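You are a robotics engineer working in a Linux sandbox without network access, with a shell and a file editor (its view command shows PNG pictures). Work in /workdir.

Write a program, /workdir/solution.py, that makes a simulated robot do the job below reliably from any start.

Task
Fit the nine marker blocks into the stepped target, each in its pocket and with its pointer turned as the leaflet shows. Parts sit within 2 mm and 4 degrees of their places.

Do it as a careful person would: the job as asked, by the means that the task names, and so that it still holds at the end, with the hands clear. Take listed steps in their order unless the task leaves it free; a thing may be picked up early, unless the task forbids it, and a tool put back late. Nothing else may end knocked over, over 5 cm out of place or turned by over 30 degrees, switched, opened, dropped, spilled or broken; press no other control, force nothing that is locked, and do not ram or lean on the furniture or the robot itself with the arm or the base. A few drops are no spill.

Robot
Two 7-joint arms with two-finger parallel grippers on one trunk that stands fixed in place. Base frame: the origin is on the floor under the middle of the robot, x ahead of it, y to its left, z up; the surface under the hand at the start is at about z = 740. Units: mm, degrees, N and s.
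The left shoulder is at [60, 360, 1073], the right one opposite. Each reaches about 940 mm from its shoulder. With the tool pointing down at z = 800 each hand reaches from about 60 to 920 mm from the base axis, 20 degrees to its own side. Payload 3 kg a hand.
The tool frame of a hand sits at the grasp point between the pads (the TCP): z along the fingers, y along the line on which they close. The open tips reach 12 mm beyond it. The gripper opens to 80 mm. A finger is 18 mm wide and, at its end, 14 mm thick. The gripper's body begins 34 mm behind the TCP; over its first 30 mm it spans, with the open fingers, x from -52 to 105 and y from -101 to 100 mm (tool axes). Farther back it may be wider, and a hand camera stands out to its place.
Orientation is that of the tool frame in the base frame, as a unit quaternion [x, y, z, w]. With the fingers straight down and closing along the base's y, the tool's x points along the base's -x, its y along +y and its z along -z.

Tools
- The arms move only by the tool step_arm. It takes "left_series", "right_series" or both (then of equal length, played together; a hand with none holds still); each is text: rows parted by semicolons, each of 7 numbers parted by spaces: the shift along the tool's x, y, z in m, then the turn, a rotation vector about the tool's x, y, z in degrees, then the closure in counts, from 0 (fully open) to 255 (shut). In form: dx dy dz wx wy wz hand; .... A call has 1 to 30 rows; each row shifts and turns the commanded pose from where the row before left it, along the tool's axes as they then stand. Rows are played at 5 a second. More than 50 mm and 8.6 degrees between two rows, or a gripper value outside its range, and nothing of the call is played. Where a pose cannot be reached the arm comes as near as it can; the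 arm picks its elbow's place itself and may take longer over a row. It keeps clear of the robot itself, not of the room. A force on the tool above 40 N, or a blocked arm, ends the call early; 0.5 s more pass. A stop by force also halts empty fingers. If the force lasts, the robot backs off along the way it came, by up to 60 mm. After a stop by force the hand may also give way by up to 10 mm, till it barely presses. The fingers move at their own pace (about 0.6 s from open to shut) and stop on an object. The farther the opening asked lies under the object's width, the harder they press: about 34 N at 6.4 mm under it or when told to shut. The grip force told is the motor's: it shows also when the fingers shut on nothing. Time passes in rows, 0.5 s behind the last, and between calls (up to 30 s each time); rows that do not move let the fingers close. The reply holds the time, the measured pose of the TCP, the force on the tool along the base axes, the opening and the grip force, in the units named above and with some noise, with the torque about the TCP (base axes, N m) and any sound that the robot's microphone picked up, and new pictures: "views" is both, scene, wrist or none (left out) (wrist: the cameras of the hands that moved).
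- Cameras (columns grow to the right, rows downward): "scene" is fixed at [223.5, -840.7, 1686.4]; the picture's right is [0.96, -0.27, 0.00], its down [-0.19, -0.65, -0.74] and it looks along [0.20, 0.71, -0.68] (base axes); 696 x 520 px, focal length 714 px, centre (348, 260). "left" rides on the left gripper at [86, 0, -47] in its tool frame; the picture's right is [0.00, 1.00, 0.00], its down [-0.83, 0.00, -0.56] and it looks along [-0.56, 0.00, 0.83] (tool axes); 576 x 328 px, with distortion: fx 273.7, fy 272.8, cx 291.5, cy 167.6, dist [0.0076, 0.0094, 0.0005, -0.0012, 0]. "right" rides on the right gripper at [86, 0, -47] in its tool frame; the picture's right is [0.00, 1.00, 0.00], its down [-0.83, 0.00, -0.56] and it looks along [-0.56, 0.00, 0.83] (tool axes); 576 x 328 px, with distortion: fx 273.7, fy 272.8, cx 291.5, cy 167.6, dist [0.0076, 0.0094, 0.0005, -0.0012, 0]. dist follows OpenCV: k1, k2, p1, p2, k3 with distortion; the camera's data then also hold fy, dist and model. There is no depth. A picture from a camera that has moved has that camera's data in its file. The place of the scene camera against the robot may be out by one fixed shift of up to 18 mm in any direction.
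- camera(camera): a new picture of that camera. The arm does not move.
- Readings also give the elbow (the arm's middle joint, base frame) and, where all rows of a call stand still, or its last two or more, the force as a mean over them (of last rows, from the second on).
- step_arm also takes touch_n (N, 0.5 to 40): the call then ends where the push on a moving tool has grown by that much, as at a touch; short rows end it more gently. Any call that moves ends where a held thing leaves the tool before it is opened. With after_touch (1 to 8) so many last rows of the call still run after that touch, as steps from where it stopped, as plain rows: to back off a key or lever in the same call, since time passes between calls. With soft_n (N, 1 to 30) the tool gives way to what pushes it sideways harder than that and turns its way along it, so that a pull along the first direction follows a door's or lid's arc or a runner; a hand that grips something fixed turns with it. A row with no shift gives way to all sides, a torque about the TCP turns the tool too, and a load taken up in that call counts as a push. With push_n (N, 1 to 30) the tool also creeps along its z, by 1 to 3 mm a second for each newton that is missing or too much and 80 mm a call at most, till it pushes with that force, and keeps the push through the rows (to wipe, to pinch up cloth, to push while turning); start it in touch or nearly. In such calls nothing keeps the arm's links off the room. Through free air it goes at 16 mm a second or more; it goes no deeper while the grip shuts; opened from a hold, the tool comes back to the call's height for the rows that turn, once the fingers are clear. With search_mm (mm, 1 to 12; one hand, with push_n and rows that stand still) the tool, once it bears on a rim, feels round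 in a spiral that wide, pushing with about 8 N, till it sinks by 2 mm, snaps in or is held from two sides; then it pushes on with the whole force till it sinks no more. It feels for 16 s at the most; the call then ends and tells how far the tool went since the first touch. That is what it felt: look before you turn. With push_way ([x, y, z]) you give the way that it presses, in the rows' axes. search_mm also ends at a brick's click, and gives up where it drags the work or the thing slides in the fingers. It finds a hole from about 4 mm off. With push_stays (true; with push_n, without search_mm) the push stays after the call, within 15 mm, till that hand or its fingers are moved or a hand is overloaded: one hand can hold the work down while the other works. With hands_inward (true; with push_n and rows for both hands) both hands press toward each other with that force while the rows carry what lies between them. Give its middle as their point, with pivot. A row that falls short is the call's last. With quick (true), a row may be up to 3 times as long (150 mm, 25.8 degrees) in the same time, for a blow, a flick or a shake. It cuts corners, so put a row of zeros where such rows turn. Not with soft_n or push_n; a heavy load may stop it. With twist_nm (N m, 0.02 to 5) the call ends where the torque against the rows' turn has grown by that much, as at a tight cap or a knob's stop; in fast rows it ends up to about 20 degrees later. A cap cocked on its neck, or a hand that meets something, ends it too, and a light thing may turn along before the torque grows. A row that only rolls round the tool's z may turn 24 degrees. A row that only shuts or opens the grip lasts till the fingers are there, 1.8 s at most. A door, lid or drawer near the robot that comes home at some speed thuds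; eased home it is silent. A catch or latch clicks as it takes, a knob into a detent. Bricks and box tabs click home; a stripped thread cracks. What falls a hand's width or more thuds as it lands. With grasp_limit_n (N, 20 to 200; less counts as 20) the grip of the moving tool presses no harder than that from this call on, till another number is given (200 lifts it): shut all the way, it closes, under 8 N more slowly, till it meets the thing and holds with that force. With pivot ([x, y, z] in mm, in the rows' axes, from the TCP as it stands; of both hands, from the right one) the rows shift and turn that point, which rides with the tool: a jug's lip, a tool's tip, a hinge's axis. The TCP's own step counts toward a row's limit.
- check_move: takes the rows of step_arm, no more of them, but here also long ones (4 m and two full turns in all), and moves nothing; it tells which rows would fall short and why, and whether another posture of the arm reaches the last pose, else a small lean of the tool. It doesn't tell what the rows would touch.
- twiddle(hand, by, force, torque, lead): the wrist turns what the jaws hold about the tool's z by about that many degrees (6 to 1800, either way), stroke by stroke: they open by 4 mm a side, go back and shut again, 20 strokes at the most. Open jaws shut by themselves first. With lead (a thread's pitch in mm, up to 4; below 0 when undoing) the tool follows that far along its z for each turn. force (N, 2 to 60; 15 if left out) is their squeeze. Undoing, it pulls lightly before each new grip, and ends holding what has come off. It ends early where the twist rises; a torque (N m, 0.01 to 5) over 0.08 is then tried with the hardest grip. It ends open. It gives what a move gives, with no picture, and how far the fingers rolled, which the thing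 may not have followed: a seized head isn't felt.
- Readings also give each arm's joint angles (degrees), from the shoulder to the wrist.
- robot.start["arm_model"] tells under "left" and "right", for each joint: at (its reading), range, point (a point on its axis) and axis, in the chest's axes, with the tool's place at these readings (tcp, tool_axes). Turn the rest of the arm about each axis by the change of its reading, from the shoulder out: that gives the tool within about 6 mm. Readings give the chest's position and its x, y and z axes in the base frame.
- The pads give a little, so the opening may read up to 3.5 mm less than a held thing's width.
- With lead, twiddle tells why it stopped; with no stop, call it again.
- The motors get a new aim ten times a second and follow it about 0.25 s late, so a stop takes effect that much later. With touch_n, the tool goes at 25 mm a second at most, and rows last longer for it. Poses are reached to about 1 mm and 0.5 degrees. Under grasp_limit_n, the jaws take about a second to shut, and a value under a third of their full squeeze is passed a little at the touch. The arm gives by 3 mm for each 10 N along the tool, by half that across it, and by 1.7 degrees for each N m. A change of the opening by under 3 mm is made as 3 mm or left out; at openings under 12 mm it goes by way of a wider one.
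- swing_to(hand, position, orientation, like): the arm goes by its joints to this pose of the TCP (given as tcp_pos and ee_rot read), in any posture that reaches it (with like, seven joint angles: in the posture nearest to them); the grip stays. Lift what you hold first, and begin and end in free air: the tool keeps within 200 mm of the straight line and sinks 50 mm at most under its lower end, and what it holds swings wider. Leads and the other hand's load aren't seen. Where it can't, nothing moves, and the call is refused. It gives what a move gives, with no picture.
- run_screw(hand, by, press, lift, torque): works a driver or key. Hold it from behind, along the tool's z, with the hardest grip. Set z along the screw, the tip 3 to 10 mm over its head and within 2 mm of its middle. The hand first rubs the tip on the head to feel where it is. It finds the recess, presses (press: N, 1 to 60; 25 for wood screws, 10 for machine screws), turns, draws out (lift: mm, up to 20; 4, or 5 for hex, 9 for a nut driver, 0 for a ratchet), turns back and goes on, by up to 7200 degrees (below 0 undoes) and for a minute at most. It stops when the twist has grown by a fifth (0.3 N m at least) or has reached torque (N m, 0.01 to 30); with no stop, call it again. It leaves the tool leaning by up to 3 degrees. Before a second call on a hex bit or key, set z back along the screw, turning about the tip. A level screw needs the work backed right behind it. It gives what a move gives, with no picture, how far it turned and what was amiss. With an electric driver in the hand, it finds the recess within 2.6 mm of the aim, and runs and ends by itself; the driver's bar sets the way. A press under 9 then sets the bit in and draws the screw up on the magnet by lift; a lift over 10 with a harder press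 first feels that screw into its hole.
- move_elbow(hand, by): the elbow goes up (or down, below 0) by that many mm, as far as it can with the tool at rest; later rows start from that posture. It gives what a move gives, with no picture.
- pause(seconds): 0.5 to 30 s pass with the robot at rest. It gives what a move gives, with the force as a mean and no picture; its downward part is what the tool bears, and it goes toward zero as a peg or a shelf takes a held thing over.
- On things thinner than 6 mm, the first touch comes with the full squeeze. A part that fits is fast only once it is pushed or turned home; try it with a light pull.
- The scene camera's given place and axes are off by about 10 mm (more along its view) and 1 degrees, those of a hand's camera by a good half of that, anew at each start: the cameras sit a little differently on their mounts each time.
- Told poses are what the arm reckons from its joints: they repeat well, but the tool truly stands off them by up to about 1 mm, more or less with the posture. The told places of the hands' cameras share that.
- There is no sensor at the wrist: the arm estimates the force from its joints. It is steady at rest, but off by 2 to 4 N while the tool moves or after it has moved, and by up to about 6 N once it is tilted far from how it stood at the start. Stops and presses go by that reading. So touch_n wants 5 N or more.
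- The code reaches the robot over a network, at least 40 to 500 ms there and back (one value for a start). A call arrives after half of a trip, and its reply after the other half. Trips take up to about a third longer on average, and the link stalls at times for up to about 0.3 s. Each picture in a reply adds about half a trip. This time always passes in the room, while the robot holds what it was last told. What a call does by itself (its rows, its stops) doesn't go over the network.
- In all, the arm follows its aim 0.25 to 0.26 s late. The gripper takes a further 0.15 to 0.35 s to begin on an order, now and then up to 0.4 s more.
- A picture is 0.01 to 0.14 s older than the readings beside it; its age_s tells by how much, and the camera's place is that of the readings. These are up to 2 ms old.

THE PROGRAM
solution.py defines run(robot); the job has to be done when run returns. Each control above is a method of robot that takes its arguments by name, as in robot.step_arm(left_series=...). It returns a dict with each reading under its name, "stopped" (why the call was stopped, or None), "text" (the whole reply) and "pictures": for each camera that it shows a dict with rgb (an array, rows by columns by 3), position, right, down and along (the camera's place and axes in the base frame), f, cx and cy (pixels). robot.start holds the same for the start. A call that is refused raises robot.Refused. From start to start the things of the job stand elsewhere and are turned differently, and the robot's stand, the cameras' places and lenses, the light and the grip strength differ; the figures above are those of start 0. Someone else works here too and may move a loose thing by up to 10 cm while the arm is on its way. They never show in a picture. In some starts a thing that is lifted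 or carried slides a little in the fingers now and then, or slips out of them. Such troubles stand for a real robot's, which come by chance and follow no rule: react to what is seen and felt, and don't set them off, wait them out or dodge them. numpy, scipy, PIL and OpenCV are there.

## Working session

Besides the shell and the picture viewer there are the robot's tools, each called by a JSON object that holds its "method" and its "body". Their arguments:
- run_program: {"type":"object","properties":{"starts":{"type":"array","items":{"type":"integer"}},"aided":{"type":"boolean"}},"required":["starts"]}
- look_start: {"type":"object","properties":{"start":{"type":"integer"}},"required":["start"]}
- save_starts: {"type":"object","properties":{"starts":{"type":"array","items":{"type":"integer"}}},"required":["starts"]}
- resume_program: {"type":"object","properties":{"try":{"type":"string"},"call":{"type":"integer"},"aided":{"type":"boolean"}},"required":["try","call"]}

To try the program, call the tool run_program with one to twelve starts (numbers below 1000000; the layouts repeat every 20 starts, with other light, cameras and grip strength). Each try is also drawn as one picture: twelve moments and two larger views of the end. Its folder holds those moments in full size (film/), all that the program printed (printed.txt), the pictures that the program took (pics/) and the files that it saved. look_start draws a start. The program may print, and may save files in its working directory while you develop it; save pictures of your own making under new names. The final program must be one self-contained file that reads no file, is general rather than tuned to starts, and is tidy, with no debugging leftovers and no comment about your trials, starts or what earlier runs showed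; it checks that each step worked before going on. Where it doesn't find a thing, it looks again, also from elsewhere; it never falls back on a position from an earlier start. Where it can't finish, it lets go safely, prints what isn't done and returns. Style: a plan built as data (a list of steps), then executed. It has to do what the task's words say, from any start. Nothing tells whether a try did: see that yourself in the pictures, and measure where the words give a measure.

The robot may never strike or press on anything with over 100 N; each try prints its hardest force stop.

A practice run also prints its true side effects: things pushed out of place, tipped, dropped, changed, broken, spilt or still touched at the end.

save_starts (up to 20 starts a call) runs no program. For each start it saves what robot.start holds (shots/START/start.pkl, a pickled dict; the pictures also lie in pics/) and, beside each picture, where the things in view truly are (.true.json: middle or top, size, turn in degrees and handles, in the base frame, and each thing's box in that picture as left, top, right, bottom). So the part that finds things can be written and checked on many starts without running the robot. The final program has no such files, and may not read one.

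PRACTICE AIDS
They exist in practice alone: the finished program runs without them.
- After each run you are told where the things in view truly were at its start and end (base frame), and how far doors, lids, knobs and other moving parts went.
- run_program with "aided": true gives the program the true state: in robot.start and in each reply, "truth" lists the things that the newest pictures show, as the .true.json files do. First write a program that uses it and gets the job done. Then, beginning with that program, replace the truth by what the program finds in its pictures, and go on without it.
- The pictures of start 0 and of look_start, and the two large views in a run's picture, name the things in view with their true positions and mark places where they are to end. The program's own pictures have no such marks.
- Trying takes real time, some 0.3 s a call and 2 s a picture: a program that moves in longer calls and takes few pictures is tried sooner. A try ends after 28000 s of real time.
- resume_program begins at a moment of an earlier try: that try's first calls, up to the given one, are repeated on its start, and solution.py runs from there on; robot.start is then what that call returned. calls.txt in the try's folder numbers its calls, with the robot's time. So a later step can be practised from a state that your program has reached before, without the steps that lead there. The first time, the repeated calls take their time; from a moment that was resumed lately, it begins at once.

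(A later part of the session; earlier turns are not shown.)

```bash
cd /workdir && cat src/2_vision.py
```

```text
# ---------------------------------------------------------------------------------------------
# Pictures, and fitting a model's edges to them
# ---------------------------------------------------------------------------------------------

class View:
    """A hand camera's picture. It shares the hand's calibration, also one that comes later."""

    def __init__(self, hand, picture):
        self.hand, self.tool, self.opening = hand, hand.pose, hand.opening
        self.raw = np.asarray(picture["rgb"])
        self.focal = np.array([picture["f"], picture.get("fy", picture["f"])])
        self.centre = np.array([picture["cx"], picture["cy"]])
        self.lens = picture.get("dist", np.zeros(5))

    @property
    def camera(self):
        return self.tool @ self.hand.mount

    @property
    def eye(self):
        return self.camera[:3, 3]

    def rgb(self):
        return self.raw.astype(np.float32) * self.hand.white_gain

    def brightness(self):
        return np.sqrt(self.rgb().mean(2) / 40)

    def light(self):
        """The brightness as the lens blurs it, so that strong edges keep their places."""
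        return (self.rgb().mean(2) / 200) ** 1.8

    def tint(self, colour):
        """How much of a block's colour each pixel has: about 1 on its lit face, 0 on grey."""
        hue = np.float32(ARTWORK[colour].body) - np.float32(np.mean(ARTWORK[colour].body))
        return self.rgb() @ (hue / (hue @ hue))

    def project(self, points):
        local = transform(np.linalg.inv(self.camera), points)
        depth = np.maximum(local[..., 2], 1.0)
        x, y = np.clip(local[..., 0] / depth, -2, 2), np.clip(local[..., 1] / depth, -2, 2)
        k1, k2, p1, p2, k3 = self.lens
        r2 = x * x + y * y
        radial = 1 + r2 * (k1 + r2 * (k2 + r2 * k3))
        bent = np.stack([x * radial + 2 * p1 * x * y + p2 * (r2 + 2 * x * x),
                         y * radial + 2 * p2 * x * y + p1 * (r2 + 2 * y * y)], -1)
        return bent * self.focal + self.centre

    def frames(self, pixels, margin=3):
        size = np.array(self.raw.shape[1::-1])
        return ((pixels >= margin) & (pixels <= size - 1 - margin)).all(-1)

    def sees(self, points, boxes=()):
        inner = self.opening / 2 - 1
        fingers = [box(self.tool @ step(rz=turn), (-13, inner, -50), (13, inner + 24, 15))
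                   for turn in (0, 180)]
        return self.frames(self.project(points)) & ~hidden(points, self.eye, [*boxes, *fingers])

    def flatten(self, plane, size, pitch):
        """The picture laid onto a square of a plane (rows along x), and its cells' coordinates."""
        cells = spread(size / 2, pitch)
        fine = (cells[:, None] + np.array([-0.25, 0.25]) * pitch).ravel()
        grid = np.stack(np.meshgrid(fine, fine, [0.0], indexing="ij"), -1)[:, :, 0]
        pixels = self.project(transform(plane, grid)).astype(np.float32)
        flat = cv2.remap(self.rgb(), pixels, None, cv2.INTER_LINEAR)
        return cv2.resize(flat, (len(cells),) * 2, interpolation=cv2.INTER_AREA), cells


def sample(image, pixels, order=1):
    return map_coordinates(image, [pixels[..., 1], pixels[..., 0]], order=order, mode="nearest")


# Points on a model's edges: where each is, which way its edge runs, which way the picture's
# value rises across it, and the number of the picture's layer in which it does so.
Edges = namedtuple("Edges", "at along rise layer")


def edges_of(lines, pitch):
    """Edge points along lines given as (start, end, rise, layer)."""
    points = []
    for start, end, rise, layer in lines:
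        start, run = np.array(start, float), np.subtract(end, start)
        count = max(1, round(np.linalg.norm(run) / pitch))
        points += [(start + run * (i + 0.5) / count, run / np.linalg.norm(run), rise, layer)
                   for i in range(count)]
    return Edges(*map(np.array, zip(*points)))


def in_sight(view, edges, pose, boxes):
    """The edge points that can be seen, together with a little of what lies round them."""
    across = np.cross(edges.along, edges.rise)
    across *= np.sign(across @ pose[:3, :3].T @ (view.eye - pose[:3, 3]))[:, None]
    keep = view.sees(transform(pose, edges.at), boxes)
    keep &= view.sees(transform(pose, edges.at - edges.rise + across), boxes)
    return Edges(*(part[keep] for part in edges))


def edge_pixels(view, edges, pose):
    """Each edge point's pixel, and the unit step across the edge toward its higher side."""
    pixels = view.project(transform(pose, edges.at))
    run = view.project(transform(pose, edges.at + 0.1 * edges.along)) - pixels
    rise = view.project(transform(pose, edges.at + 0.1 * edges.rise)) - pixels
    normals = np.c_[-run[:, 1], run[:, 0]] / np.linalg.norm(run, axis=1)[:, None]
    return pixels, normals * np.sign((normals * rise).sum(1))[:, None]


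def read_layers(layers, edges, pixels, order=1):
    """Each edge point's own layer at its pixels; the first axis counts the points."""
    values = np.zeros(pixels.shape[:-1])
    for number, layer in enumerate(layers):
        own = edges.layer == number
        values[own] = sample(layer, pixels[own], order)
    return values


def score_poses(view, layers, edges, poses, width, ceiling):
    """For each pose, the mean rise across the model's edges, taken over so many pixels."""
    layers = [cv2.GaussianBlur(layer, (0, 0), width / 2) for layer in layers]
    normals = edge_pixels(view, edges, poses[len(poses) // 2])[1][:, None] * width / 2
    scores = []
    for some in np.array_split(poses, len(poses) // 500 + 1):
        pixels = view.project(transform(some, edges.at)).swapaxes(0, 1)
        rise = (read_layers(layers, edges, pixels + normals)
                - read_layers(layers, edges, pixels - normals))
        scores.append((np.clip(rise, -ceiling, ceiling) * view.frames(pixels)).mean(0))
    return np.concatenate(scores)


def pose_grid(pose, about, **ranges):
    """A pose, changed in the axes of another by every combination of step()'s arguments."""
    relative = np.linalg.inv(about) @ pose
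    changes = [step(**dict(zip(ranges, values))) for values in product(*ranges.values())]
    return about @ np.array(changes) @ relative


def match_edges(view, layers, edges, pose, reach):
    """For each edge point: the steepest rise within reach, its normal and a weight for it."""
    pixels, normals = edge_pixels(view, edges, pose)
    offsets = spread(reach + 0.5, 0.25)
    profile = read_layers(layers, edges, pixels[:, None] + offsets[:, None] * normals[:, None], 3)
    slope, offsets = profile[:, 4:] - profile[:, :-4], offsets[2:-2]
    peak = (slope * np.exp(-0.5 * (offsets / reach) ** 2)).argmax(1)
    inner = np.clip(peak, 1, len(offsets) - 2)
    before, top, after = (slope[np.arange(len(peak)), inner + i] for i in (-1, 0, 1))
    vertex = np.clip(0.5 * (before - after) / np.minimum(before - 2 * top + after, -1e-9), -2, 2)
    weight = np.clip((top - 0.012) / 0.04, 0, 1) * (peak == inner)
    return pixels + (offsets[inner] + 0.25 * vertex)[:, None] * normals, normals, weight


Fit = namedtuple("Fit", "pose support points")


def fit_edges(view, layers, edges_at, pose, expected, about, doubt, reaches):
    """Bring a model's edges onto those of the picture, starting from a pose.

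    The result may depart from the expected pose by about `doubt` (step()'s six arguments, in
    the axes of `about`). Its support is the share of the edge points that found their edge.
    """
    layers = [cv2.GaussianBlur(layer, (0, 0), 0.6) for layer in layers]
    relative = np.linalg.inv(about) @ expected
    change = step_between(about, pose @ np.linalg.inv(relative))
    for reach in reaches:
        edges = edges_at(pose)
        if len(edges.at) < 12:
            return Fit(pose, 0.0, len(edges.at))
        found, normals, weight = match_edges(view, layers, edges, pose, reach)

        def misses(values):
            pixels = view.project(transform(about @ step(*values) @ relative, edges.at))
            return ((pixels - found) * normals).sum(1)

        for _ in range(4):
            miss = misses(change)
            slopes = np.stack([misses(change + nudge) - miss for nudge in np.eye(6) * 0.01], 1) * 100
            trust = 2 * weight / (1 + (miss / (0.25 * reach)) ** 2)
            pull = 1 / np.square(doubt)
            change = change - np.linalg.solve((slopes.T * trust) @ slopes + np.diag(pull),
                                              (slopes.T * trust) @ miss + pull * change)
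        pose = about @ step(*change) @ relative
    return Fit(pose, np.mean((weight > 0.2) & (np.abs(misses(change)) < 0.8)), len(edges.at))


# ---------------------------------------------------------------------------------------------
# Finding the target and the leaflet
# ---------------------------------------------------------------------------------------------

SIDEWAYS = [np.array(way, float) for way in ((1, 0, 0), (0, 1, 0), (-1, 0, 0), (0, -1, 0))]
UP = np.array([0.0, 0.0, 1.0])


@lru_cache(None)
def target_edges():
    """The outer top edges of the rims, and the target's outline in front and at the sides."""
    brink = np.array([-1.5 * ROW_PITCH, 0, floor_height(FRONT)])
    span = (STEP_HALF_WIDTH - 3) * SIDEWAYS[1]
    lines = [(brink - span, brink + span, SIDEWAYS[0], 0)]
    for row in (FRONT, MIDDLE, BACK):
        floor = np.array([row * ROW_PITCH, 0, floor_height(row)])
        sides = [(floor + STEP_HALF_WIDTH * out, out) for out in SIDEWAYS[1::2]]
        sides += [(floor + (0, column * COLUMN_PITCH, RIM_HEIGHT) + RIM_HALF * out, out)
                  for column, out in product((LEFT, CENTRE, RIGHT), SIDEWAYS)]
        for middle, out in sides:
            span = (RIM_HALF - 3) * np.cross(UP, out)
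            lines.append((middle - span, middle + span, -out, 0))
    return edges_of(lines, 4.0)


def spot_target(view):
    """The target's rough pose, as a pale rectangle on the dark mat, and how well that matches."""
    pitch = 4.0
    plane = step(view.eye[0] + 120, view.eye[1], BENCH_Z + MIDDLE_STEP)
    flat, cells = view.flatten(plane, 800, pitch)
    pale = np.log(flat.min(2) + 20)
    pale[flat.max(2) == 0] = np.median(pale[flat.max(2) > 0])
    patch = np.stack(np.meshgrid(*[spread(140, pitch)] * 2, indexing="ij"), -1)
    best = (-1.0, None)
    for turn in spread(40, 4):
        local = np.abs(patch @ step(rz=turn)[:2, :2])
        beyond = (local - (1.5 * ROW_PITCH + 2, STEP_HALF_WIDTH)).max(2)
        match = cv2.matchTemplate(pale, np.float32(beyond < 0), cv2.TM_CCOEFF_NORMED,
                                  mask=np.float32(beyond < 28))
        match[~(np.abs(match) <= 1)] = -1
        i, j = np.add(np.unravel_index(match.argmax(), match.shape), len(patch) // 2)
        if match.max() > best[0]:
            best = (match.max(), plane @ step(cells[i], cells[j], -MIDDLE_STEP, rz=turn))
    return best


def fit_target(view, guess, boxes, rough=False):
    """The target's pose by its edges. A rough guess may be some 25 mm out, else a few."""
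    def edges_at(pose):
        return in_sight(view, target_edges(), pose, target_boxes(pose) + boxes)

    layers = [view.brightness()]
    if not rough:
        return fit_edges(view, layers, edges_at, guess, guess, view.tool,
                         (2, 2, 2, 0.4, 0.4, 0.4), (6, 4, 2.5, 2))
    edges = Edges(*(part[::3] for part in edges_at(guess)))
    if len(edges.at) < 12:
        return Fit(guess, 0.0, 0)
    poses = pose_grid(guess, guess, x=spread(27, 3), y=spread(27, 3), z=spread(12, 6),
                      rz=spread(5, 2.5))
    scores, fits = score_poses(view, layers, edges, poses, 5, 0.2), []
    for _ in range(5):
        pose = poses[scores.argmax()]
        scores[np.linalg.norm(poses[:, :2, 3] - pose[:2, 3], axis=1) < 5] = -1
        fits.append(fit_edges(view, layers, edges_at, pose, pose, pose, (9, 9, 9, 2, 2, 3),
                              (6, 5, 4, 3, 2, 2)))
    return max(fits, key=lambda fit: fit.support)


@lru_cache(None)
def leaflet_edges():
    """The leaflet's foot and the lower ends of its sides: white card against the dark mat."""
    slope = step(ry=LEAFLET_LEAN)[:3, 2]
    corner = np.array([0, LEAFLET_HALF_WIDTH, 0])
    lines = [(-corner, corner, slope, 0)]
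    for sign in (1, -1):
        lines += [(sign * corner, sign * corner + 60 * slope, -sign * SIDEWAYS[1], 0)] * 2
    return edges_of(lines, 14.0)


def find_leaflet(views, target, guess=None):
    """The leaflet's pose behind the target, or near a guess; None if it does not stand out."""
    stages = [(7, 1, 12, 2, 2, 0.5, 3)]
    if guess is None:
        stages.insert(0, (120, 6, 180, 12, 36, 3, 10))
    else:
        stages.insert(0, (110, 5, 110, 10, 30, 2.5, 10))
    pose = target @ step(x=190) if guess is None else guess
    for x, x_pitch, y, y_pitch, turn, turn_pitch, width in stages:
        poses = pose_grid(pose, pose, x=spread(x, x_pitch), y=spread(y, y_pitch),
                          rz=spread(turn, turn_pitch))
        scores = [score_poses(view, [np.log(view.rgb().min(2) + 20)], leaflet_edges(), poses,
                              width, 0.4) for view in views]
        pose = poses[np.sum(scores, 0).argmax()]
    return pose, np.max(scores, 1)


# ---------------------------------------------------------------------------------------------
# Finding the blocks
# ---------------------------------------------------------------------------------------------

MATCH_PITCH, MATCH_TURNS = 1.5, np.arange(0.0, 360.0, 5.0)
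MATCH_CELLS = spread(BLOCK_HALF, MATCH_PITCH)
MATCH_RADIUS = np.hypot(*np.meshgrid(MATCH_CELLS, MATCH_CELLS))
MATCH_DISC = MATCH_RADIUS < BLOCK_HALF - 1


def marker_cells(colour):
    """The marker with its black border and a white ring, 1 for white; rows run against x."""
    code = [[int(bit) for bit in word] for word in ARTWORK[colour].code.split()]
    return np.pad(np.pad(code, 1), 1, constant_values=1)


def paint(colour, x, y):
    """The colours of a block's printed face at these points."""
    art = ARTWORK[colour]
    row, column = 4.5 - (x - MARKER_X) / MARKER_CELL, 4.5 - y / MARKER_CELL
    on_marker = (np.abs(row - 4.5) < 4) & (np.abs(column - 4.5) < 4)
    white = marker_cells(colour)[row[on_marker].astype(int), column[on_marker].astype(int)]
    face = np.full((*x.shape, 3), art.body, np.float32)
    face[(x > POINTER_BASE) & (np.abs(y) < POINTER_TIP - x)] = art.pointer
    face[on_marker] = np.where(white[:, None], WHITE, BLACK)
    return face


def normalise(patches):
    """Patches (..., points, 3) as unit vectors, each channel less its mean."""
    flat = (patches - patches.mean(-2, keepdims=True)).reshape(*patches.shape[:-2], -1)
    return flat / (np.linalg.norm(flat, axis=-1, keepdims=True) + 1e-6)


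@lru_cache(None)
def face_patterns():
    """Every block's face in every turn, slightly blurred: (blocks x turns, values)."""
    fine = (MATCH_CELLS[:, None] + np.array([-1, 0, 1]) * MATCH_PITCH / 3).ravel()
    grid = np.stack(np.meshgrid(fine, fine, indexing="ij"), -1)
    faces = []
    for colour, turn in product(ARTWORK, MATCH_TURNS):
        face = paint(colour, *np.moveaxis(grid @ step(rz=turn)[:2, :2], -1, 0))
        faces.append(cv2.GaussianBlur(face, (0, 0), 2.2)[1::3, 1::3][MATCH_DISC])
    return normalise(np.array(faces))


Sighting = namedtuple("Sighting", "colour pose match")


def spot_blocks(view, plane, size):
    """The printed faces that lie in a square of a plane, the best matches first."""
    flat, cells = view.flatten(plane, size + 60, MATCH_PITCH)
    vivid = (flat.max(2) - flat.min(2)) / (flat.max(2) + 20)
    ring, core = np.float32((MATCH_RADIUS > 14) & MATCH_DISC), np.float32(MATCH_RADIUS < 7)
    likely = cv2.filter2D(vivid, -1, ring / ring.sum() - core / core.sum())
    half, play = len(MATCH_CELLS) // 2, 6
    peaks = (likely == maximum_filter(likely, 11)) & (likely > 0.06)
    places = [place for place in np.argwhere(peaks)
              if half + play <= place.min() and place.max() < len(cells) - half - play]
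    windows = np.lib.stride_tricks.sliding_window_view(flat, MATCH_DISC.shape, (0, 1))
    sightings = []
    for i, j in sorted(places, key=lambda place: -likely[tuple(place)])[:50]:
        near = windows[i - half - play:i - half + play + 1, j - half - play:j - half + play + 1]
        match = normalise(near[..., MATCH_DISC].swapaxes(-1, -2)) @ face_patterns().T
        di, dj, pattern = np.unravel_index(match.argmax(), match.shape)
        number, turn = divmod(pattern, len(MATCH_TURNS))
        pose = plane @ step(cells[i + di - play], cells[j + dj - play], rz=MATCH_TURNS[turn])
        sightings.append(Sighting(list(ARTWORK)[number], pose, match.max()))
    return sorted(sightings, key=lambda sighting: -sighting.match)


@lru_cache(None)
def print_lines(colour):
    """The borders between the marker's black and white cells."""
    cells, lines = marker_cells(colour), []
    for (row, column), white in np.ndenumerate(cells[1:-1, 1:-1]):
        middle = np.array([MARKER_X + (3 - row) * MARKER_CELL, (3 - column) * MARKER_CELL, 0])
        for out in SIDEWAYS:
            if not white and cells[row + 1 - int(out[0]), column + 1 - int(out[1])]:
                border, span = middle + out * MARKER_CELL / 2, np.cross(UP, out)
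                lines.append((border - span, border + span, out, 0))
    return lines


def block_edges(view, colour, pose):
    """A block's outline against what is behind it and, if that faces the camera, its print."""
    half = np.array([BLOCK_HALF, BLOCK_HALF, BLOCK_HEIGHT / 2])
    centre = np.array([0, 0, -BLOCK_HEIGHT / 2])
    eye = transform(np.linalg.inv(pose), view.eye[None])[0] - centre
    faces = [*SIDEWAYS, UP, -UP]
    facing = [(eye - half * out) @ out / np.linalg.norm(eye - half * out) for out in faces]
    lines = list(print_lines(colour)) if facing[4] > 0.35 else []
    for (shown, toward), (other, away) in product(zip(faces, facing), repeat=2):
        if toward > 0.15 and away < 0 and shown @ other == 0:
            middle, along = centre + half * (shown + other), np.cross(shown, other)
            if along[2] == 0:
                middle -= BLOCK_CHAMFER * (shown if toward > -away else other)
            lines.append((middle - (half - 2) * along, middle + (half - 2) * along, -other, 1))
    return edges_of(lines, 2.0)


def fit_block(view, colour, pose, expected, about, doubt, reaches, boxes=()):
    def edges_at(pose):
        return in_sight(view, block_edges(view, colour, pose), pose, boxes)

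    layers = [view.light(), view.tint(colour)]
    return fit_edges(view, layers, edges_at, pose, expected, about, doubt, reaches)



def fit_held_block(view, colour, expected):
    """The pose of a block between the pads, where it may have slid and turned."""
    pads = view.tool @ step(z=7)
    edges = in_sight(view, block_edges(view, colour, expected), expected, [])
    poses = pose_grid(expected, pads, x=spread(12, 1.5), z=spread(12, 1.5), ry=spread(24, 4))
    scores = score_poses(view, [view.light(), view.tint(colour)], edges, poses, 5, 0.15)
    starts = (expected, poses[scores.argmax()])
    fits = [fit_block(view, colour, start, expected, pads, (6, 1, 6, 0.7, 8, 1), (7, 5, 3, 2))
            for start in starts]
    return max(fits, key=lambda fit: fit.support)
```

```bash
cd /workdir && cat src/3_hand.py src/4_planner.py
```

```text
# ---------------------------------------------------------------------------------------------
# A hand
# ---------------------------------------------------------------------------------------------

WIDE, SHUT = 80, 0
ROW_LENGTH, ROW_ANGLE, ROWS_A_CALL = 40.0, 8.0, 30
CAMERA_MOUNT = step(86, 0, -47, ry=-34.2) @ step(rz=90)
WRIST_BEHIND_TOOL, WRIST_OFFSET, WRIST_REACH = 207.0, 88.0, (225.0, 712.0)
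YAW_RANGE = 155.0


class Trouble(Exception):
    """Something went otherwise than planned."""


def downward(position=(0, 0, 0), yaw=0.0, lean=0.0):
    """A tool pose with the fingers down; leaning, they point away from the camera's side."""
    return step(*position, rz=yaw) @ step(ry=180 - lean)


class Hand:
    def __init__(self, robot, side):
        self.robot, self.side, self.sign = robot, side, 1 if side == "left" else -1
        self.shoulder = np.add(robot.start["chest position"], (60, 360 * self.sign, 0))
        self.rest = downward((360, 540 * self.sign, 1080))
        self.mount, self.white_gain = CAMERA_MOUNT, np.ones(3, np.float32)
        self.read(robot.start)
        self.asked_opening = WIDE

    def read(self, reply):
        rotation = Rotation.from_quat(reply[f"{self.side}_ee_rot"]).as_matrix()
        self.pose = pose_of(rotation, reply[f"{self.side}_tcp_pos"])
        self.opening = reply[f"{self.side}_grip_width"]

    def middle_yaw(self, tool):
        """The tool's yaw at which the last joint is in the middle of its range."""
        outward = tool[:3, 3] - self.shoulder
        return np.degrees(np.arctan2(outward[1], outward[0])) - 45 * self.sign

    def yaw(self, tool):
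        middle = self.middle_yaw(tool)
        return middle + wrap(np.degrees(np.arctan2(-tool[0, 1], tool[1, 1])) - middle)

    def spare_reach(self, tool):
        """How far a pose is inside the arm's limits, in mm or half degrees; below zero if not."""
        back = self.shoulder - tool[:3, 3] + WRIST_BEHIND_TOOL * tool[:3, 2]
        along = back @ tool[:3, 2]
        wrist = np.hypot(along, np.sqrt(max(back @ back - along ** 2, 0)) - WRIST_OFFSET)
        return min(wrist - WRIST_REACH[0], WRIST_REACH[1] - wrist,
                   2 * (YAW_RANGE - abs(self.yaw(tool) - self.middle_yaw(tool))))

    def trace(self, waypoints, length=ROW_LENGTH, angle=ROW_ANGLE):
        """Poses along straight legs; the tool turns the way round that the last joint allows."""
        poses = [waypoints[0]]
        for start, end in zip(waypoints, waypoints[1:]):
            shift, turn = end[:3, 3] - start[:3, 3], self.yaw(end) - self.yaw(start)
            tilt = step_between(start, step(rz=-turn) @ end)[3:]
            count = max(np.linalg.norm(shift) / length, (abs(turn) + np.linalg.norm(tilt)) / angle)
            for share in np.linspace(0, 1, int(count) + 2)[1:]:
                turned = step(rz=share * turn) @ start @ step(0, 0, 0, *share * tilt)
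                poses.append(pose_of(turned[:3, :3], start[:3, 3] + share * shift))
        return poses

    def series(self, poses):
        closure = round(255 * (1 - self.asked_opening / WIDE))
        rows = [step_between(*pair) / (1000, 1000, 1000, 1, 1, 1) for pair in zip(poses, poses[1:])]
        text = ";".join(" ".join(f"{value:.6f}" for value in row) + f" {closure}" for row in rows)
        return {f"{self.side}_series": text}

    def can_follow(self, waypoints):
        try:
            reply = self.robot.check_move(**self.series(self.trace([self.pose, *waypoints], 400, 60)))
        except self.robot.Refused:
            return False
        return f"{self.side} hand would fall short" not in reply

    def play(self, poses, **options):
        """Play the rows between these poses; tells why they were stopped, if they were."""
        for first in range(0, len(poses) - 1, ROWS_A_CALL):
            reply = self.robot.step_arm(**self.series(poses[first:first + ROWS_A_CALL + 1]), **options)
            self.read(reply)
            if reply["stopped"]:
                return reply["stopped"]
        return None

    def move(self, *waypoints):
        """Go through the waypoints, with a short halt at each so that no corner is cut."""
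        poses = [self.pose]
        for waypoint in waypoints:
            poses += self.trace([poses[-1], waypoint])[1:] + [waypoint]
        stopped = self.play(poses)
        if stopped or not is_near(self.pose, waypoints[-1], 5, 2.5):
            raise Trouble(f"the {self.side} hand did not arrive: {stopped or 'it fell short'}")

    def feel_to(self, goal, force):
        """Go slowly toward a pose, until something pushes back with that force."""
        self.play(self.trace([self.pose, goal], length=5), touch_n=force)

    def set_opening(self, opening):
        """Open or shut the fingers, and wait until they stand still."""
        self.asked_opening = opening
        for _ in range(4):
            before = self.opening
            self.play([self.pose] * 3)
            if abs(self.opening - before) < 0.5 or abs(self.opening - opening) < 1.5:
                return

    def is_gripping(self):
        """Whether the fingers are shut on something as wide as a block."""
        return self.asked_opening == SHUT and abs(self.opening - 2 * BLOCK_HALF + 1) < 2.5

    def look(self):
        return View(self, self.robot.camera(camera=self.side)["pictures"][self.side])

    def viewpoint(self, point, distance, yaw, lean):
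        """The tool pose at which the camera looks at a point from that far off."""
        camera = downward(yaw=yaw, lean=lean) @ self.mount
        return downward(point - distance * camera[:3, 2] - camera[:3, 3], yaw, lean)

    def calibrate(self, views, targets):
        """Set the camera's mount so that its views agree on the target; returns the target."""
        seen = [np.linalg.inv(view.camera) @ target for view, target in zip(views, targets)]
        level = step(*targets[0][:2, 3], BENCH_Z, rz=heading(targets[0]))

        def misfit(values):
            mount, target = CAMERA_MOUNT @ step(*values[:6]), level @ step(*values[6:])
            errors = [step_between(target, view.tool @ mount @ relative)
                      for view, relative in zip(views, seen)]
            return np.r_[np.ravel(np.divide(errors, (0.5, 0.5, 0.5, 0.25, 0.25, 0.15))),
                         values / (5, 5, 5, 0.5, 0.5, 0.5, 50, 50, 1, 0.3, 0.3, 10)]

        values = least_squares(misfit, np.zeros(12)).x
        self.mount = CAMERA_MOUNT @ step(*values[:6])
        return level @ step(*values[6:])

    def balance_white(self, view, target):
        """Scale the camera's colours so that the target's pale rims come out neutral."""
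        edges = in_sight(view, target_edges(), target, target_boxes(target))
        pixels = view.project(transform(target, edges.at + 1.5 * edges.rise))
        pale = [np.median(sample(np.float32(view.raw[..., i]), pixels)) for i in range(3)]
        self.white_gain = np.float32(190 / np.array(pale))

# ---------------------------------------------------------------------------------------------
# What is known of the bench
# ---------------------------------------------------------------------------------------------

class Bench:
    def __init__(self):
        self.target = self.leaflet = None
        self.blocks = {}

    def seat(self, colour):
        return self.target @ seat(colour)

    def is_seated(self, colour):
        return colour in self.blocks and is_near(self.blocks[colour], self.seat(colour), 2.5, 4)

    def missing(self):
        return [colour for colour in LEAFLET if colour not in self.blocks]

    def loose(self):
        return [colour for colour in self.blocks if not self.is_seated(colour)]

    def block_boxes(self, *without):
        return [block_box(pose) for colour, pose in self.blocks.items() if colour not in without]

    def fixtures(self):
        boxes = [box(step(z=BENCH_Z), (0, -900, -50), (1500, 900, 0))]
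        if self.target is not None:
            boxes += target_boxes(self.target) + beyond_mat_boxes(self.target)
        if self.leaflet is not None:
            boxes += leaflet_boxes(self.leaflet)
        return boxes

    def obstacles(self, *without):
        return self.fixtures() + self.block_boxes(*without)

    def observe(self, view, centre, size):
        """Bring the blocks up to date with a picture; new ones are sought round the centre."""
        confirmed = set()
        for colour, pose in list(self.blocks.items()):
            fit = self.refit(view, colour, pose)
            if fit.points >= 60 and fit.support > 0.75:
                self.blocks[colour] = fit.pose
                confirmed.add(colour)
            elif fit.points >= 30 and fit.support < 0.4:
                del self.blocks[colour]
        self.discover(view, centre, size, confirmed)

    def discover(self, view, centre, size, known):
        plane = step(*centre[:2], BENCH_Z + BLOCK_HEIGHT)
        known = set(known)
        for colour, pose, match in spot_blocks(view, plane, size):
            if match > 0.68 and colour not in known:
                fit = self.refit(view, colour, pose)
                if fit.points >= 40 and fit.support > 0.6:
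                    self.blocks[colour] = fit.pose
                    known.add(colour)

    def refit(self, view, colour, pose):
        """A resting block's pose by its edges, from a pose that is a few mm out."""
        level = step(*pose[:3, 3], rz=heading(pose))
        if abs(pose[2, 3] - BENCH_Z - BLOCK_HEIGHT) < 4:
            level[2, 3] = BENCH_Z + BLOCK_HEIGHT
        pixels_a_mm = view.focal[0] / np.linalg.norm(view.eye - pose[:3, 3])
        reaches = np.clip(np.array([2.0, 1.5, 1.0, 0.7]) * pixels_a_mm, 1.5, 6)
        return fit_block(view, colour, pose, level, level, (5, 5, 1, 2, 2, 5), reaches,
                         self.obstacles(colour))


# ---------------------------------------------------------------------------------------------
# Choosing grips, moves and routes
# ---------------------------------------------------------------------------------------------

PICK_OPENING, RELEASE_OPENING = 50, 47
HOVER_TO_PICK, HOVER_TO_PLACE = 60.0, 45.0
FINGER_ROOM, BODY_ROOM, TRAVEL_ROOM = (2.0, 8.0), (4.0, 15.0), (3.0, 15.0)  # least and ample
LEANS = (0, 8, -8, 15, -15, 22, -22, 30, -30)
MAT_SPOTS = list(product(range(-210, 50, 35), range(-210, 211, 35)))

# In a cramped place the hand keeps off the block's middle: along its sides, upward, or sideways,
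# so that one finger pushes the block to the other as they shut.
OFFSETS = sorted(product((0, -9, 9), (0, -7, 7, -15, 15), (0, 4)), key=np.linalg.norm)

# `tool` is the tool's pose in the block's frame once the fingers are shut on it.
Grip = namedtuple("Grip", "hand tool sideways")
Move = namedtuple("Move", "colour grip goal")


def approach_pose(block, grip):
    return block @ grip.tool @ step(y=grip.sideways)


def approach_opening(grip):
    return PICK_OPENING + 2 * abs(grip.sideways)


def grips(hands, block, offsets):
    """(awkwardness, grip) with the pads on two opposite sides and their tips at the middle."""
    for (along, sideways, above), across, lean in product(offsets, SIDEWAYS, LEANS):
        if abs(block[2, :3] @ across) < 0.5:
            up = max((way for way in (*SIDEWAYS, UP, -UP) if way @ across == 0),
                     key=lambda way: block[2, :3] @ way)
            centre = pose_of(np.c_[np.cross(across, up), across, up], (0, 0, -BLOCK_HEIGHT / 2))
            slant = np.sin(np.radians(lean))
            tips = downward((along + 5 * slant, 0, above + 9 * abs(slant)), lean=lean)
            awkward = 0.8 * abs(lean) + 2 * abs(along) + 2 * abs(sideways) + (4 + abs(lean)) * above
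            for hand in hands:
                yield awkward, Grip(hand, centre @ tips @ step(z=-12), sideways)


def pose_cost(hand, tool, opening, obstacles):
    """How awkward it is to come down to a tool pose from above; infinite if it cannot be done."""
    reach = min(hand.spare_reach(tool), hand.spare_reach(raised(tool, HOVER_TO_PICK)))
    if reach < 0:
        return np.inf
    cost = 0.4 * max(0, 50 - reach) + 0.05 * abs(hand.yaw(tool))
    for shape, (least, ample) in ((BODY_BOXES, BODY_ROOM), (finger_boxes(opening), FINGER_ROOM)):
        sweep = [part for height in (0, 40) for part in placed(raised(tool, height), shape)]
        room = clearance(sweep, obstacles, ample)
        if room < least:
            return np.inf
        cost += 25 * (ample - room) / (ample - least)
    return cost


def pick_cost(block, grip, obstacles):
    tool = approach_pose(block, grip)
    if grip.sideways and clearance([block_box(raised(tool @ np.linalg.inv(grip.tool), 4))], obstacles) < 2:
        return np.inf
    return pose_cost(grip.hand, tool, approach_opening(grip), obstacles)


def ranked(options):
    """The possible ones of these (cost, option) pairs, the cheapest first."""
    return sorted((pair for pair in options if pair[0] < np.inf), key=lambda pair: pair[0])


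def letting_go(held, goal, obstacles):
    """Of these (cost, grip) pairs, those with which a block can be let go at a goal."""
    return ranked((cost + pose_cost(grip.hand, goal @ grip.tool, RELEASE_OPENING, obstacles), grip)
                  for cost, grip in held)


class Planner:
    def __init__(self, hands, bench):
        self.hands, self.bench = hands, bench

    def holds(self, block, obstacles):
        """The ways to take hold of a block; grips off its middle only where others are tight."""
        found = []
        for offsets in (OFFSETS[:1], OFFSETS[1:]):
            found = ranked(found + [(awkward + pick_cost(block, grip, obstacles), grip)
                                    for awkward, grip in grips(self.hands, block, offsets)])
            if found and found[0][0] < 45:
                break
        return found

    def at_its_turn(self, colour):
        """The fixed things and the seated blocks as they will be when this block's turn comes."""
        earlier = list(LEAFLET)[:list(LEAFLET).index(colour)]
        return self.bench.fixtures() + [block_box(self.bench.seat(other)) for other in earlier]

    def moves(self, colour):
        """Moves that bring a block nearer to its seat, the best first."""
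        bench = self.bench
        block, goal, obstacles = bench.blocks[colour], bench.seat(colour), bench.obstacles(colour)
        for other in bench.loose():
            if other != colour and self.must_make_way(other, colour):
                yield from self.moves_aside(other)
        held = self.holds(block, obstacles)
        if clearance([block_box(raised(goal, 15))], obstacles) > 2:
            yield from (Move(colour, grip, goal) for _, grip in letting_go(held, goal, obstacles)[:6])
        yield from self.moves_aside(colour, held)
        for _, grip in self.holds(block, bench.obstacles(*bench.loose()))[:1]:
            for other in bench.loose():
                if other != colour and pick_cost(block, grip, [block_box(bench.blocks[other])]) == np.inf:
                    yield from self.moves_aside(other)

    def must_make_way(self, other, colour):
        """Whether a loose block lies on another's seat, or would be shut in once that is taken."""
        block, seated = self.bench.blocks[other], block_box(self.bench.seat(colour))
        if clearance([block_box(block)], [seated], 130) >= 130:
            return False
        if clearance([block_box(block)], [seated]) < 12:
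            return True
        then = self.at_its_turn(colour) + [seated]
        return not any(awkward + pick_cost(block, grip, then) < 60
                       for awkward, grip in grips(self.hands, block, OFFSETS[:1]))

    def moves_aside(self, colour, held=None):
        """Moves to a free spot on the mat from which the block can go straight to its seat."""
        obstacles, later = self.bench.obstacles(colour), self.at_its_turn(colour)
        if held is None:
            held = self.holds(self.bench.blocks[colour], obstacles)
        onward = letting_go(grips(self.hands, step(), OFFSETS[:1]), self.bench.seat(colour), later)
        found = []
        for spot, turn in product(self.free_spots(colour)[:12] if held else [], range(0, 360, 30)):
            goal = spot @ step(rz=turn)
            again = min((cost + pick_cost(goal, grip, obstacles + later) for cost, grip in onward[:4]),
                        default=np.inf)
            if again < np.inf:
                found += [(cost + again, Move(colour, grip, goal))
                          for cost, grip in letting_go(held[:8], goal, obstacles)[:1]]
            if len(found) > 15:
                break
        return [move for _, move in ranked(found)[:6]]

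    def free_spots(self, colour):
        """Places on the mat with room round them: the roomiest, and of those the nearest, first."""
        bench, rated = self.bench, []
        others = bench.obstacles(colour)[1:]
        for x, y in MAT_SPOTS:
            spot = bench.target @ step(x, y, BLOCK_HEIGHT)
            room = clearance([block_box(spot)], others, 60)
            if room > 25:
                rated.append((0.03 * gap(spot, bench.blocks[colour])[0] - room, spot))
        return [spot for _, spot in ranked(rated)]

    @staticmethod
    def route(hand, start, goal, shape, obstacles):
        """Waypoints up, across and down that keep a shape clear; None if there are none."""
        lowest = max(start[2, 3], goal[2, 3])
        best, (most, ample) = None, TRAVEL_ROOM
        for rise, retreat in sorted(product((0, 25, 50, 90, 150, 230), (0, 70, 140, 220)), key=sum):
            first, last = (raised(end, lowest + rise - end[2, 3]) for end in (start, goal))
            crossing = [first, last]
            if retreat:
                turning_point = (first[:3, 3] + last[:3, 3]) / 2
                turning_point[0] = min(first[0, 3], last[0, 3]) - retreat + 70
                crossing[1:1] = [pose_of(end[:3, :3], turning_point) for end in (first, last)]
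            poses = hand.trace(crossing, 20, 8)
            if min(map(hand.spare_reach, poses)) < min(0, hand.spare_reach(start)):
                continue
            sweep = [part for pose in poses for part in placed(pose, shape)]
            room = clearance(sweep, obstacles, ample)
            if room > most + 1:
                best, most = [*crossing, goal], room
            if room >= ample:
                break
        if best is None:
            return None
        return [end for before, end in zip([start, *best], best)
                if end is goal or not is_near(before, end, 2, 1)]
```

```bash
cd /workdir && cat src/5_job.py; cat dev/build.py dev/rec.py dev/hooks.py
```

```text
# ---------------------------------------------------------------------------------------------
# The job
# ---------------------------------------------------------------------------------------------

OVERVIEW, CLOSE_UP = 440.0, 200.0
TOUCH, PUSH, FIRM_PUSH = 8.0, 10.0, 20.0
SURVEY_POINTS = ((-90, 150), (110, 170))
SEARCH_POINTS = ((-150, 240), (60, 280), (200, 270), (-170, 0), (0, 0), (-100, 400), (100, 400))


class Job:
    def __init__(self, robot):
        self.left, self.right = self.hands = Hand(robot, "left"), Hand(robot, "right")
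        self.bench = Bench()
        self.planner = Planner(self.hands, self.bench)
        self.views = []
        self.held = None

    # ----- Getting about

    def use(self, hand):
        """Take the other hand out of this one's way."""
        self.park(self.left if hand is self.right else self.right)

    def park(self, hand):
        if not is_near(hand.pose, hand.rest, 10, 5):
            self.travel(hand, hand.rest)

    def route(self, hand, goal, start=None, move=None):
        shape, obstacles = finger_boxes(WIDE) + BODY_BOXES, self.bench.obstacles()
        if move:
            shape = finger_boxes(PICK_OPENING) + BODY_BOXES + [block_box(np.linalg.inv(move.grip.tool))]
            obstacles = self.bench.obstacles(move.colour)
        return self.planner.route(hand, hand.pose if start is None else start, goal, shape, obstacles)

    def travel(self, hand, goal, move=None):
        route = self.route(hand, goal, move=move)
        if route is None:
            raise Trouble(f"there is no clear way for the {hand.side} hand")
        hand.move(*route)

    def look_at(self, hand, point, distance, yaw=0):
        """A picture of a point from about that far off; None if the hand cannot get there."""
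        self.use(hand)
        for lean, turn in product((-20, -10, 0, 10, 20), (0, 15, -15)):
            tool = hand.viewpoint(point, distance, yaw + turn, lean)
            room = clearance(placed(tool, finger_boxes(WIDE) + BODY_BOXES), self.bench.obstacles())
            if hand.spare_reach(tool) > 10 and room > 25:
                route = self.route(hand, tool)
                if route and hand.can_follow(route):
                    hand.move(*route)
                    return hand.look()
        return None

    def on_bench(self, x, y, z=0.0):
        return (self.bench.target @ step(x, y, z))[:3, 3]

    # ----- Learning the bench

    def find_target(self):
        for x, y, hand in product((620, 780, 480), (120, 320), self.hands):
            view = self.look_at(hand, np.array([x, y * hand.sign, BENCH_Z]), OVERVIEW)
            match, pose = spot_target(view) if view else (0, None)
            if match > 0.62:
                self.bench.target = pose
                return
        raise Trouble("the target is not to be seen")

    def survey(self, hand):
        views = [self.look_at(hand, self.on_bench(x, y * hand.sign), OVERVIEW)
                 for x, y in SURVEY_POINTS]
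        if not any(views):
            raise Trouble(f"the {hand.side} hand cannot look over the bench")
        self.views += filter(None, views)

    def locate_leaflet(self):
        pose, scores = find_leaflet(self.views, self.bench.target)
        self.bench.leaflet = pose

    def calibrate(self, hand):
        views, targets = [], []
        for yaw in (0, 55, -55, 30, -30, 80 * -hand.sign):
            view = self.look_at(hand, self.on_bench(0, 0, MIDDLE_STEP), CLOSE_UP, yaw)
            fit = fit_target(view, self.bench.target, [], rough=True) if view else None
            if fit and fit.support > 0.6:
                views.append(view)
                targets.append(fit.pose)
            if len(views) == 3:
                hand.balance_white(views[0], targets[0])
                self.bench.target = hand.calibrate(views, targets)
                self.views += views
                return
        raise Trouble(f"the {hand.side} camera does not make out the target")

    def locate_blocks(self):
        for view in self.views:
            self.bench.discover(view, view.eye + (100, 0, 0), 700, self.bench.blocks)
        self.search()

    def search(self):
        """Look over the bench from one place after another until every block is found."""
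        for (x, y), hand in product(SURVEY_POINTS + SEARCH_POINTS, self.hands):
            if not self.bench.missing():
                return
            point = self.on_bench(x, y * hand.sign)
            view = self.look_at(hand, point, 0.8 * OVERVIEW)
            if view:
                self.bench.discover(view, point, 640, self.bench.blocks)
        if self.bench.missing():
            raise Trouble(f"not to be seen: {', '.join(self.bench.missing())}")

    # ----- Handling a block

    def fit(self, colour):
        for _ in range(12):
            self.search()
            if self.bench.is_seated(colour):
                return
            move = self.approach(colour)
            if self.pick(move):
                self.place()
        raise Trouble(f"the {colour} block does not get to its pocket")

    def approach(self, colour):
        """Take the first move that the arm can do to its end, and go to above its block."""
        for move in self.planner.moves(colour):
            hand, place = move.grip.hand, move.goal @ move.grip.tool
            pick = approach_pose(self.bench.blocks[move.colour], move.grip)
            above = raised(pick, HOVER_TO_PICK)
            there = self.route(hand, above)
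            onward = self.route(hand, raised(place, HOVER_TO_PLACE), above, move)
            if there and onward:
                self.use(hand)
                if hand.can_follow([*there, pick, above, *onward, place]):
                    hand.asked_opening = approach_opening(move.grip)
                    hand.move(*there)
                    return move
        raise Trouble(f"there is no way to move the {colour} block")

    def pick(self, move):
        """Look at the block, take it and lift it; False if it no longer lies as was planned for."""
        colour, hand, bench = move.colour, move.grip.hand, self.bench
        expected = bench.blocks[colour]
        bench.observe(hand.look(), expected[:3, 3], 280)
        if bench.missing() or not is_near(bench.blocks[colour], expected, 8, 8):
            return False
        if pick_cost(bench.blocks[colour], move.grip, bench.obstacles(colour)) == np.inf:
            return False
        tool = approach_pose(bench.blocks[colour], move.grip)
        hand.move(raised(tool, 30))
        hand.feel_to(tool, TOUCH)
        if not is_near(hand.pose, tool, 2.5, 2):
            raise Trouble(f"the fingers met something on the way down to the {colour} block")
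        self.held = move
        hand.set_opening(SHUT)
        if not hand.is_gripping():
            raise Trouble(f"the fingers missed the {colour} block")
        hand.move(raised(hand.pose, HOVER_TO_PICK))
        self.measure_grip(hand.look())
        return True

    def measure_grip(self, view):
        """See how the held block sits in the fingers; returns its pose."""
        colour, grip, _ = self.held
        fit = fit_held_block(view, colour, view.tool @ np.linalg.inv(grip.tool))
        if not grip.hand.is_gripping() or fit.support < 0.6:
            raise Trouble(f"the {colour} block is not in the fingers as it should be")
        self.held = self.held._replace(grip=grip._replace(tool=np.linalg.inv(fit.pose) @ view.tool))
        return fit.pose

    def place(self):
        colour, grip, goal = self.held
        hand, bench = grip.hand, self.bench
        to_seat = is_near(goal, bench.seat(colour), 5, 5)
        self.travel(hand, raised(goal @ grip.tool, HOVER_TO_PLACE), self.held)
        for _ in range(4):
            view = hand.look()
            block = self.measure_grip(view)
            if to_seat:
                goal = self.seat_in(view, colour, [block_box(block)])
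            tool = goal @ self.held.grip.tool
            if self.lower(hand, tool):
                break
            hand.move(raised(tool, HOVER_TO_PLACE))
        else:
            raise Trouble(f"the {colour} block does not go down")
        hand.set_opening(RELEASE_OPENING)
        self.held, bench.blocks[colour] = None, goal
        hand.move(raised(hand.pose, HOVER_TO_PLACE))
        bench.observe(hand.look(), goal[:3, 3], 200)

    def seat_in(self, view, colour, boxes):
        """A block's seat, from the target as this picture shows it."""
        fit = fit_target(view, self.bench.target, boxes + self.bench.block_boxes(colour))
        return (fit.pose if fit.support > 0.5 else self.bench.target) @ seat(colour)

    @staticmethod
    def lower(hand, tool):
        """Set the held block down; False if it comes to rest above its goal."""
        hand.feel_to(raised(tool, RIM_HEIGHT + 5), TOUCH)
        if not is_near(hand.pose, raised(tool, RIM_HEIGHT + 5), 0.5, 0.5):
            hand.feel_to(raised(tool, RIM_HEIGHT + 3), TOUCH)
        for force in (PUSH, FIRM_PUSH):
            hand.feel_to(raised(tool, -3), force)
            height = hand.pose[2, 3] - tool[2, 3]
            if height < 2.5 or height > RIM_HEIGHT - 2:
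                break
        return height < 4 and hand.is_gripping()

    def recover(self):
        """After trouble: set down what is held, open the fingers and rise."""
        if self.held:
            colour, grip, _ = self.held
            if grip.hand.is_gripping():
                self.set_aside()
            else:
                del self.bench.blocks[colour]
            self.held = None
            grip.hand.set_opening(PICK_OPENING)
        for hand in self.hands:
            if hand.pose[2, 3] < BENCH_Z + 80:
                hand.move(raised(hand.pose, HOVER_TO_PICK))

    def set_aside(self):
        colour, grip, _ = self.held
        for move in self.planner.moves_aside(colour, [(0, grip)]):
            tool = move.goal @ grip.tool
            self.travel(grip.hand, raised(tool, HOVER_TO_PLACE), self.held)
            grip.hand.feel_to(raised(tool, -15), TOUCH)
            self.bench.blocks[colour] = move.goal
            return

    def inspect(self):
        pass

    def clear_hands(self):
        for hand in self.hands:
            self.park(hand)


Step = namedtuple("Step", "name action arguments")


def build_plan(job):
    return [
        Step("find the target", job.find_target, ()),
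        *(Step(f"look over the {hand.side} half of the bench", job.survey, (hand,))
          for hand in job.hands),
        Step("find the leaflet", job.locate_leaflet, ()),
        *(Step(f"calibrate the {hand.side} camera", job.calibrate, (hand,))
          for hand in reversed(job.hands)),
        Step("place the leaflet more exactly", job.locate_leaflet, ()),
        Step("find the blocks", job.locate_blocks, ()),
        *(Step(f"fit the {colour} block", job.fit, (colour,)) for colour in LEAFLET),
        Step("check every block", job.inspect, ()),
        Step("take the hands clear", job.clear_hands, ()),
    ]


def carry_out(job, step_, tries=6):
    for _ in range(tries):
        try:
            job.recover()
            step_.action(*step_.arguments)
            return True
        except Trouble as trouble:
            print(f"{step_.name}: {trouble}")
    return False


def run(robot):
    job = Job(robot)
    plan = build_plan(job)
    for number, step_ in enumerate(plan):
        if not carry_out(job, step_):
            print("Not done:", "; ".join(left.name for left in plan[number:]))
            carry_out(job, plan[-1])
            return
    print("All nine blocks are in their pockets.")
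import glob,sys
s='\n'.join(open(f).read() for f in sorted(glob.glob('/workdir/src/*.py')))
if 'final' not in sys.argv: s+=open('/workdir/dev/rec.py').read()
open('/workdir/solution.py','w').write(s); compile(s,'solution.py','exec'); print(len(s.splitlines()),'lines')


# ---- dev recorder
import pickle as _pk, time as _tm, traceback as _tb, io as _io, contextlib as _cl
class _Rec:
    def __init__(s, robot):
        s._r = robot; s.start = robot.start; s.Refused = robot.Refused; s.log = [('start', {}, s._pack(robot.start))]; s.t = 0
    def _pack(s, rep):
        rep = dict(rep)
        if rep.get('pictures'):
            rep['pictures'] = {k: {**p, 'rgb': cv2.imencode('.png', np.asarray(p['rgb']))[1]} for k, p in rep['pictures'].items()}
        return rep
    def __getattr__(s, name):
        def call(**kw):
            try: rep = getattr(s._r, name)(**kw)
            except s.Refused as e:
                s.log.append((name, kw, {'refused': str(e)})); _note('REFUSED', name, str(e)[:200]); raise
            s.log.append((name, kw, s._pack(rep))); s.t = rep.get('time_s', s.t)
            if name == 'check_move':
                for k in rep:
                    if 'short' in k: _note('  check:', str(rep[k])[:200])
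            elif rep.get('stopped') and 'as was asked' not in rep['stopped']: _note('  STOP', rep['stopped'][:160])
            return rep
        return call
_TR = []; _R = [None]
def _note(*a):
    _TR.append('%3d %5.0f ' % (len(_R[0].log), _R[0].t) + ' '.join(str(x) for x in a))
def _f(v, n=1): return '[' + ' '.join('%.*f' % (n, x) for x in v) + ']'
def _p(T): return _f([*T[:3, 3], heading(T), np.degrees(np.arccos(np.clip(abs(T[2, 2]), 0, 1)))])
def _wrap(owner, name, after):
    f = getattr(owner, name) if not isinstance(owner, dict) else owner[name]
    def g(*a, **k):
        t = _tm.process_time(); r = f(*a, **k); after(r, _tm.process_time() - t, *a, **k); return r
    setattr(owner, name, g) if not isinstance(owner, dict) else owner.__setitem__(name, g)
exec(open('/workdir/dev/hooks.py').read())
_run = run
def run(robot):
    r = _R[0] = _Rec(robot); t0 = _tm.time(); _TR.clear()
    import builtins
    globals()['print'] = lambda *a: (_note('PRINT', *a), builtins.print(*[str(x)[:110] for x in a]))
    try: _run(r)
    except Exception:
        _note(_tb.format_exc()); builtins.print(_tb.format_exc()[-600:])
    finally:
        _pk.dump(r.log, open('log.pkl', 'wb')); open('trace.txt', 'w').write('\n'.join(_TR) + '\n')
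        builtins.print('real %.0f s, cpu %.0f s, robot %.0f s, calls %d' % (_tm.time() - t0, _tm.process_time(), r.t, len(r.log)))
_G = globals()
_wrap(_G, 'spot_target', lambda r, t, v: _note('spot_target %.2f' % r[0], _p(r[1])))
_wrap(_G, 'find_leaflet', lambda r, t, *a: _note('leaflet', _p(r[0]), _f(np.atleast_1d(r[1]), 2), '%.1fs' % t))
_wrap(_G, 'fit_target', lambda r, t, v, g, *a, **k: _note('  fit_target', _f(step_between(g, r.pose), 2), '%.2f/%d' % r[1:]))
_wrap(_G, 'fit_held_block', lambda r, t, v, c, e: _note('  held', c, _f(step_between(v.tool @ step(z=7), r.pose @ np.linalg.inv(e) @ v.tool @ step(z=7)), 2), '%.2f/%d' % r[1:], 'w', v.opening))
_wrap(Hand, 'calibrate', lambda r, t, h, *a: _note('calibrated', h.side, _f(step_between(CAMERA_MOUNT, h.mount), 2), _p(r), _f(h.white_gain, 2)))
_wrap(Job, 'approach', lambda m, t, j, c: _note('MOVE', m.colour, m.grip.hand.side, 'from', _p(j.bench.blocks[m.colour]), 'to', _p(m.goal), 'yaws %.0f %.0f lean %.0f' % (m.grip.hand.yaw(j.bench.blocks[m.colour] @ m.grip.tool), m.grip.hand.yaw(m.goal @ m.grip.tool), np.degrees(np.arcsin(m.grip.tool[2, 0])) * -1), _f((m.grip.tool @ step(z=12))[:3, 3], 0), m.grip.sideways, '' if is_near(m.goal, j.bench.seat(m.colour), 5, 5) else 'ASIDE', '%.1fs' % t))
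_wrap(Hand, 'feel_to', lambda r, t, h, g, f: _note('    feel', f, _f(h.pose[:3, 3] - g[:3, 3]), _f(step_between(g, h.pose)[3:]), _R[0].log[-1][2][h.side + '_force'], 'touch' if _R[0].log[-1][2]['stopped'] else ''))
_wrap(Job, 'locate_blocks', lambda r, t, j: _note('blocks', {c: _p(p) for c, p in j.bench.blocks.items()}))
_wrap(Job, 'look_at', lambda r, t, j, h, p, d, y=0: _note('look_at', h.side, _f(p, 0), d, y, 'NONE' if r is None else _p(r.tool)))
_obs = Bench.observe
def _observe(b, v, c, s):
    before = dict(b.blocks); _obs(b, v, c, s); out = []
    for k in LEAFLET:
        if k in before and k not in b.blocks: out.append(k + ' LOST')
        elif k in b.blocks and k not in before: out.append(k + ' FOUND ' + _p(b.blocks[k]))
        elif k in before and before[k] is not b.blocks[k]:
            d = gap(before[k], b.blocks[k]); near = np.linalg.norm(before[k][:3, 3] - c) < 5
            if near or d[0] > 2 or d[1] > 3: out.append(k + ' ' + _f(step_between(before[k], b.blocks[k])) + (' seat %.1f %.1f' % gap(b.blocks[k], b.seat(k)) if gap(b.blocks[k], b.seat(k))[0] < 20 else ''))
    _note('  observe', '; '.join(out))
Bench.observe = _observe
```

```bash
cd /workdir && python dev/build.py
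```

```text
1336 lines
```

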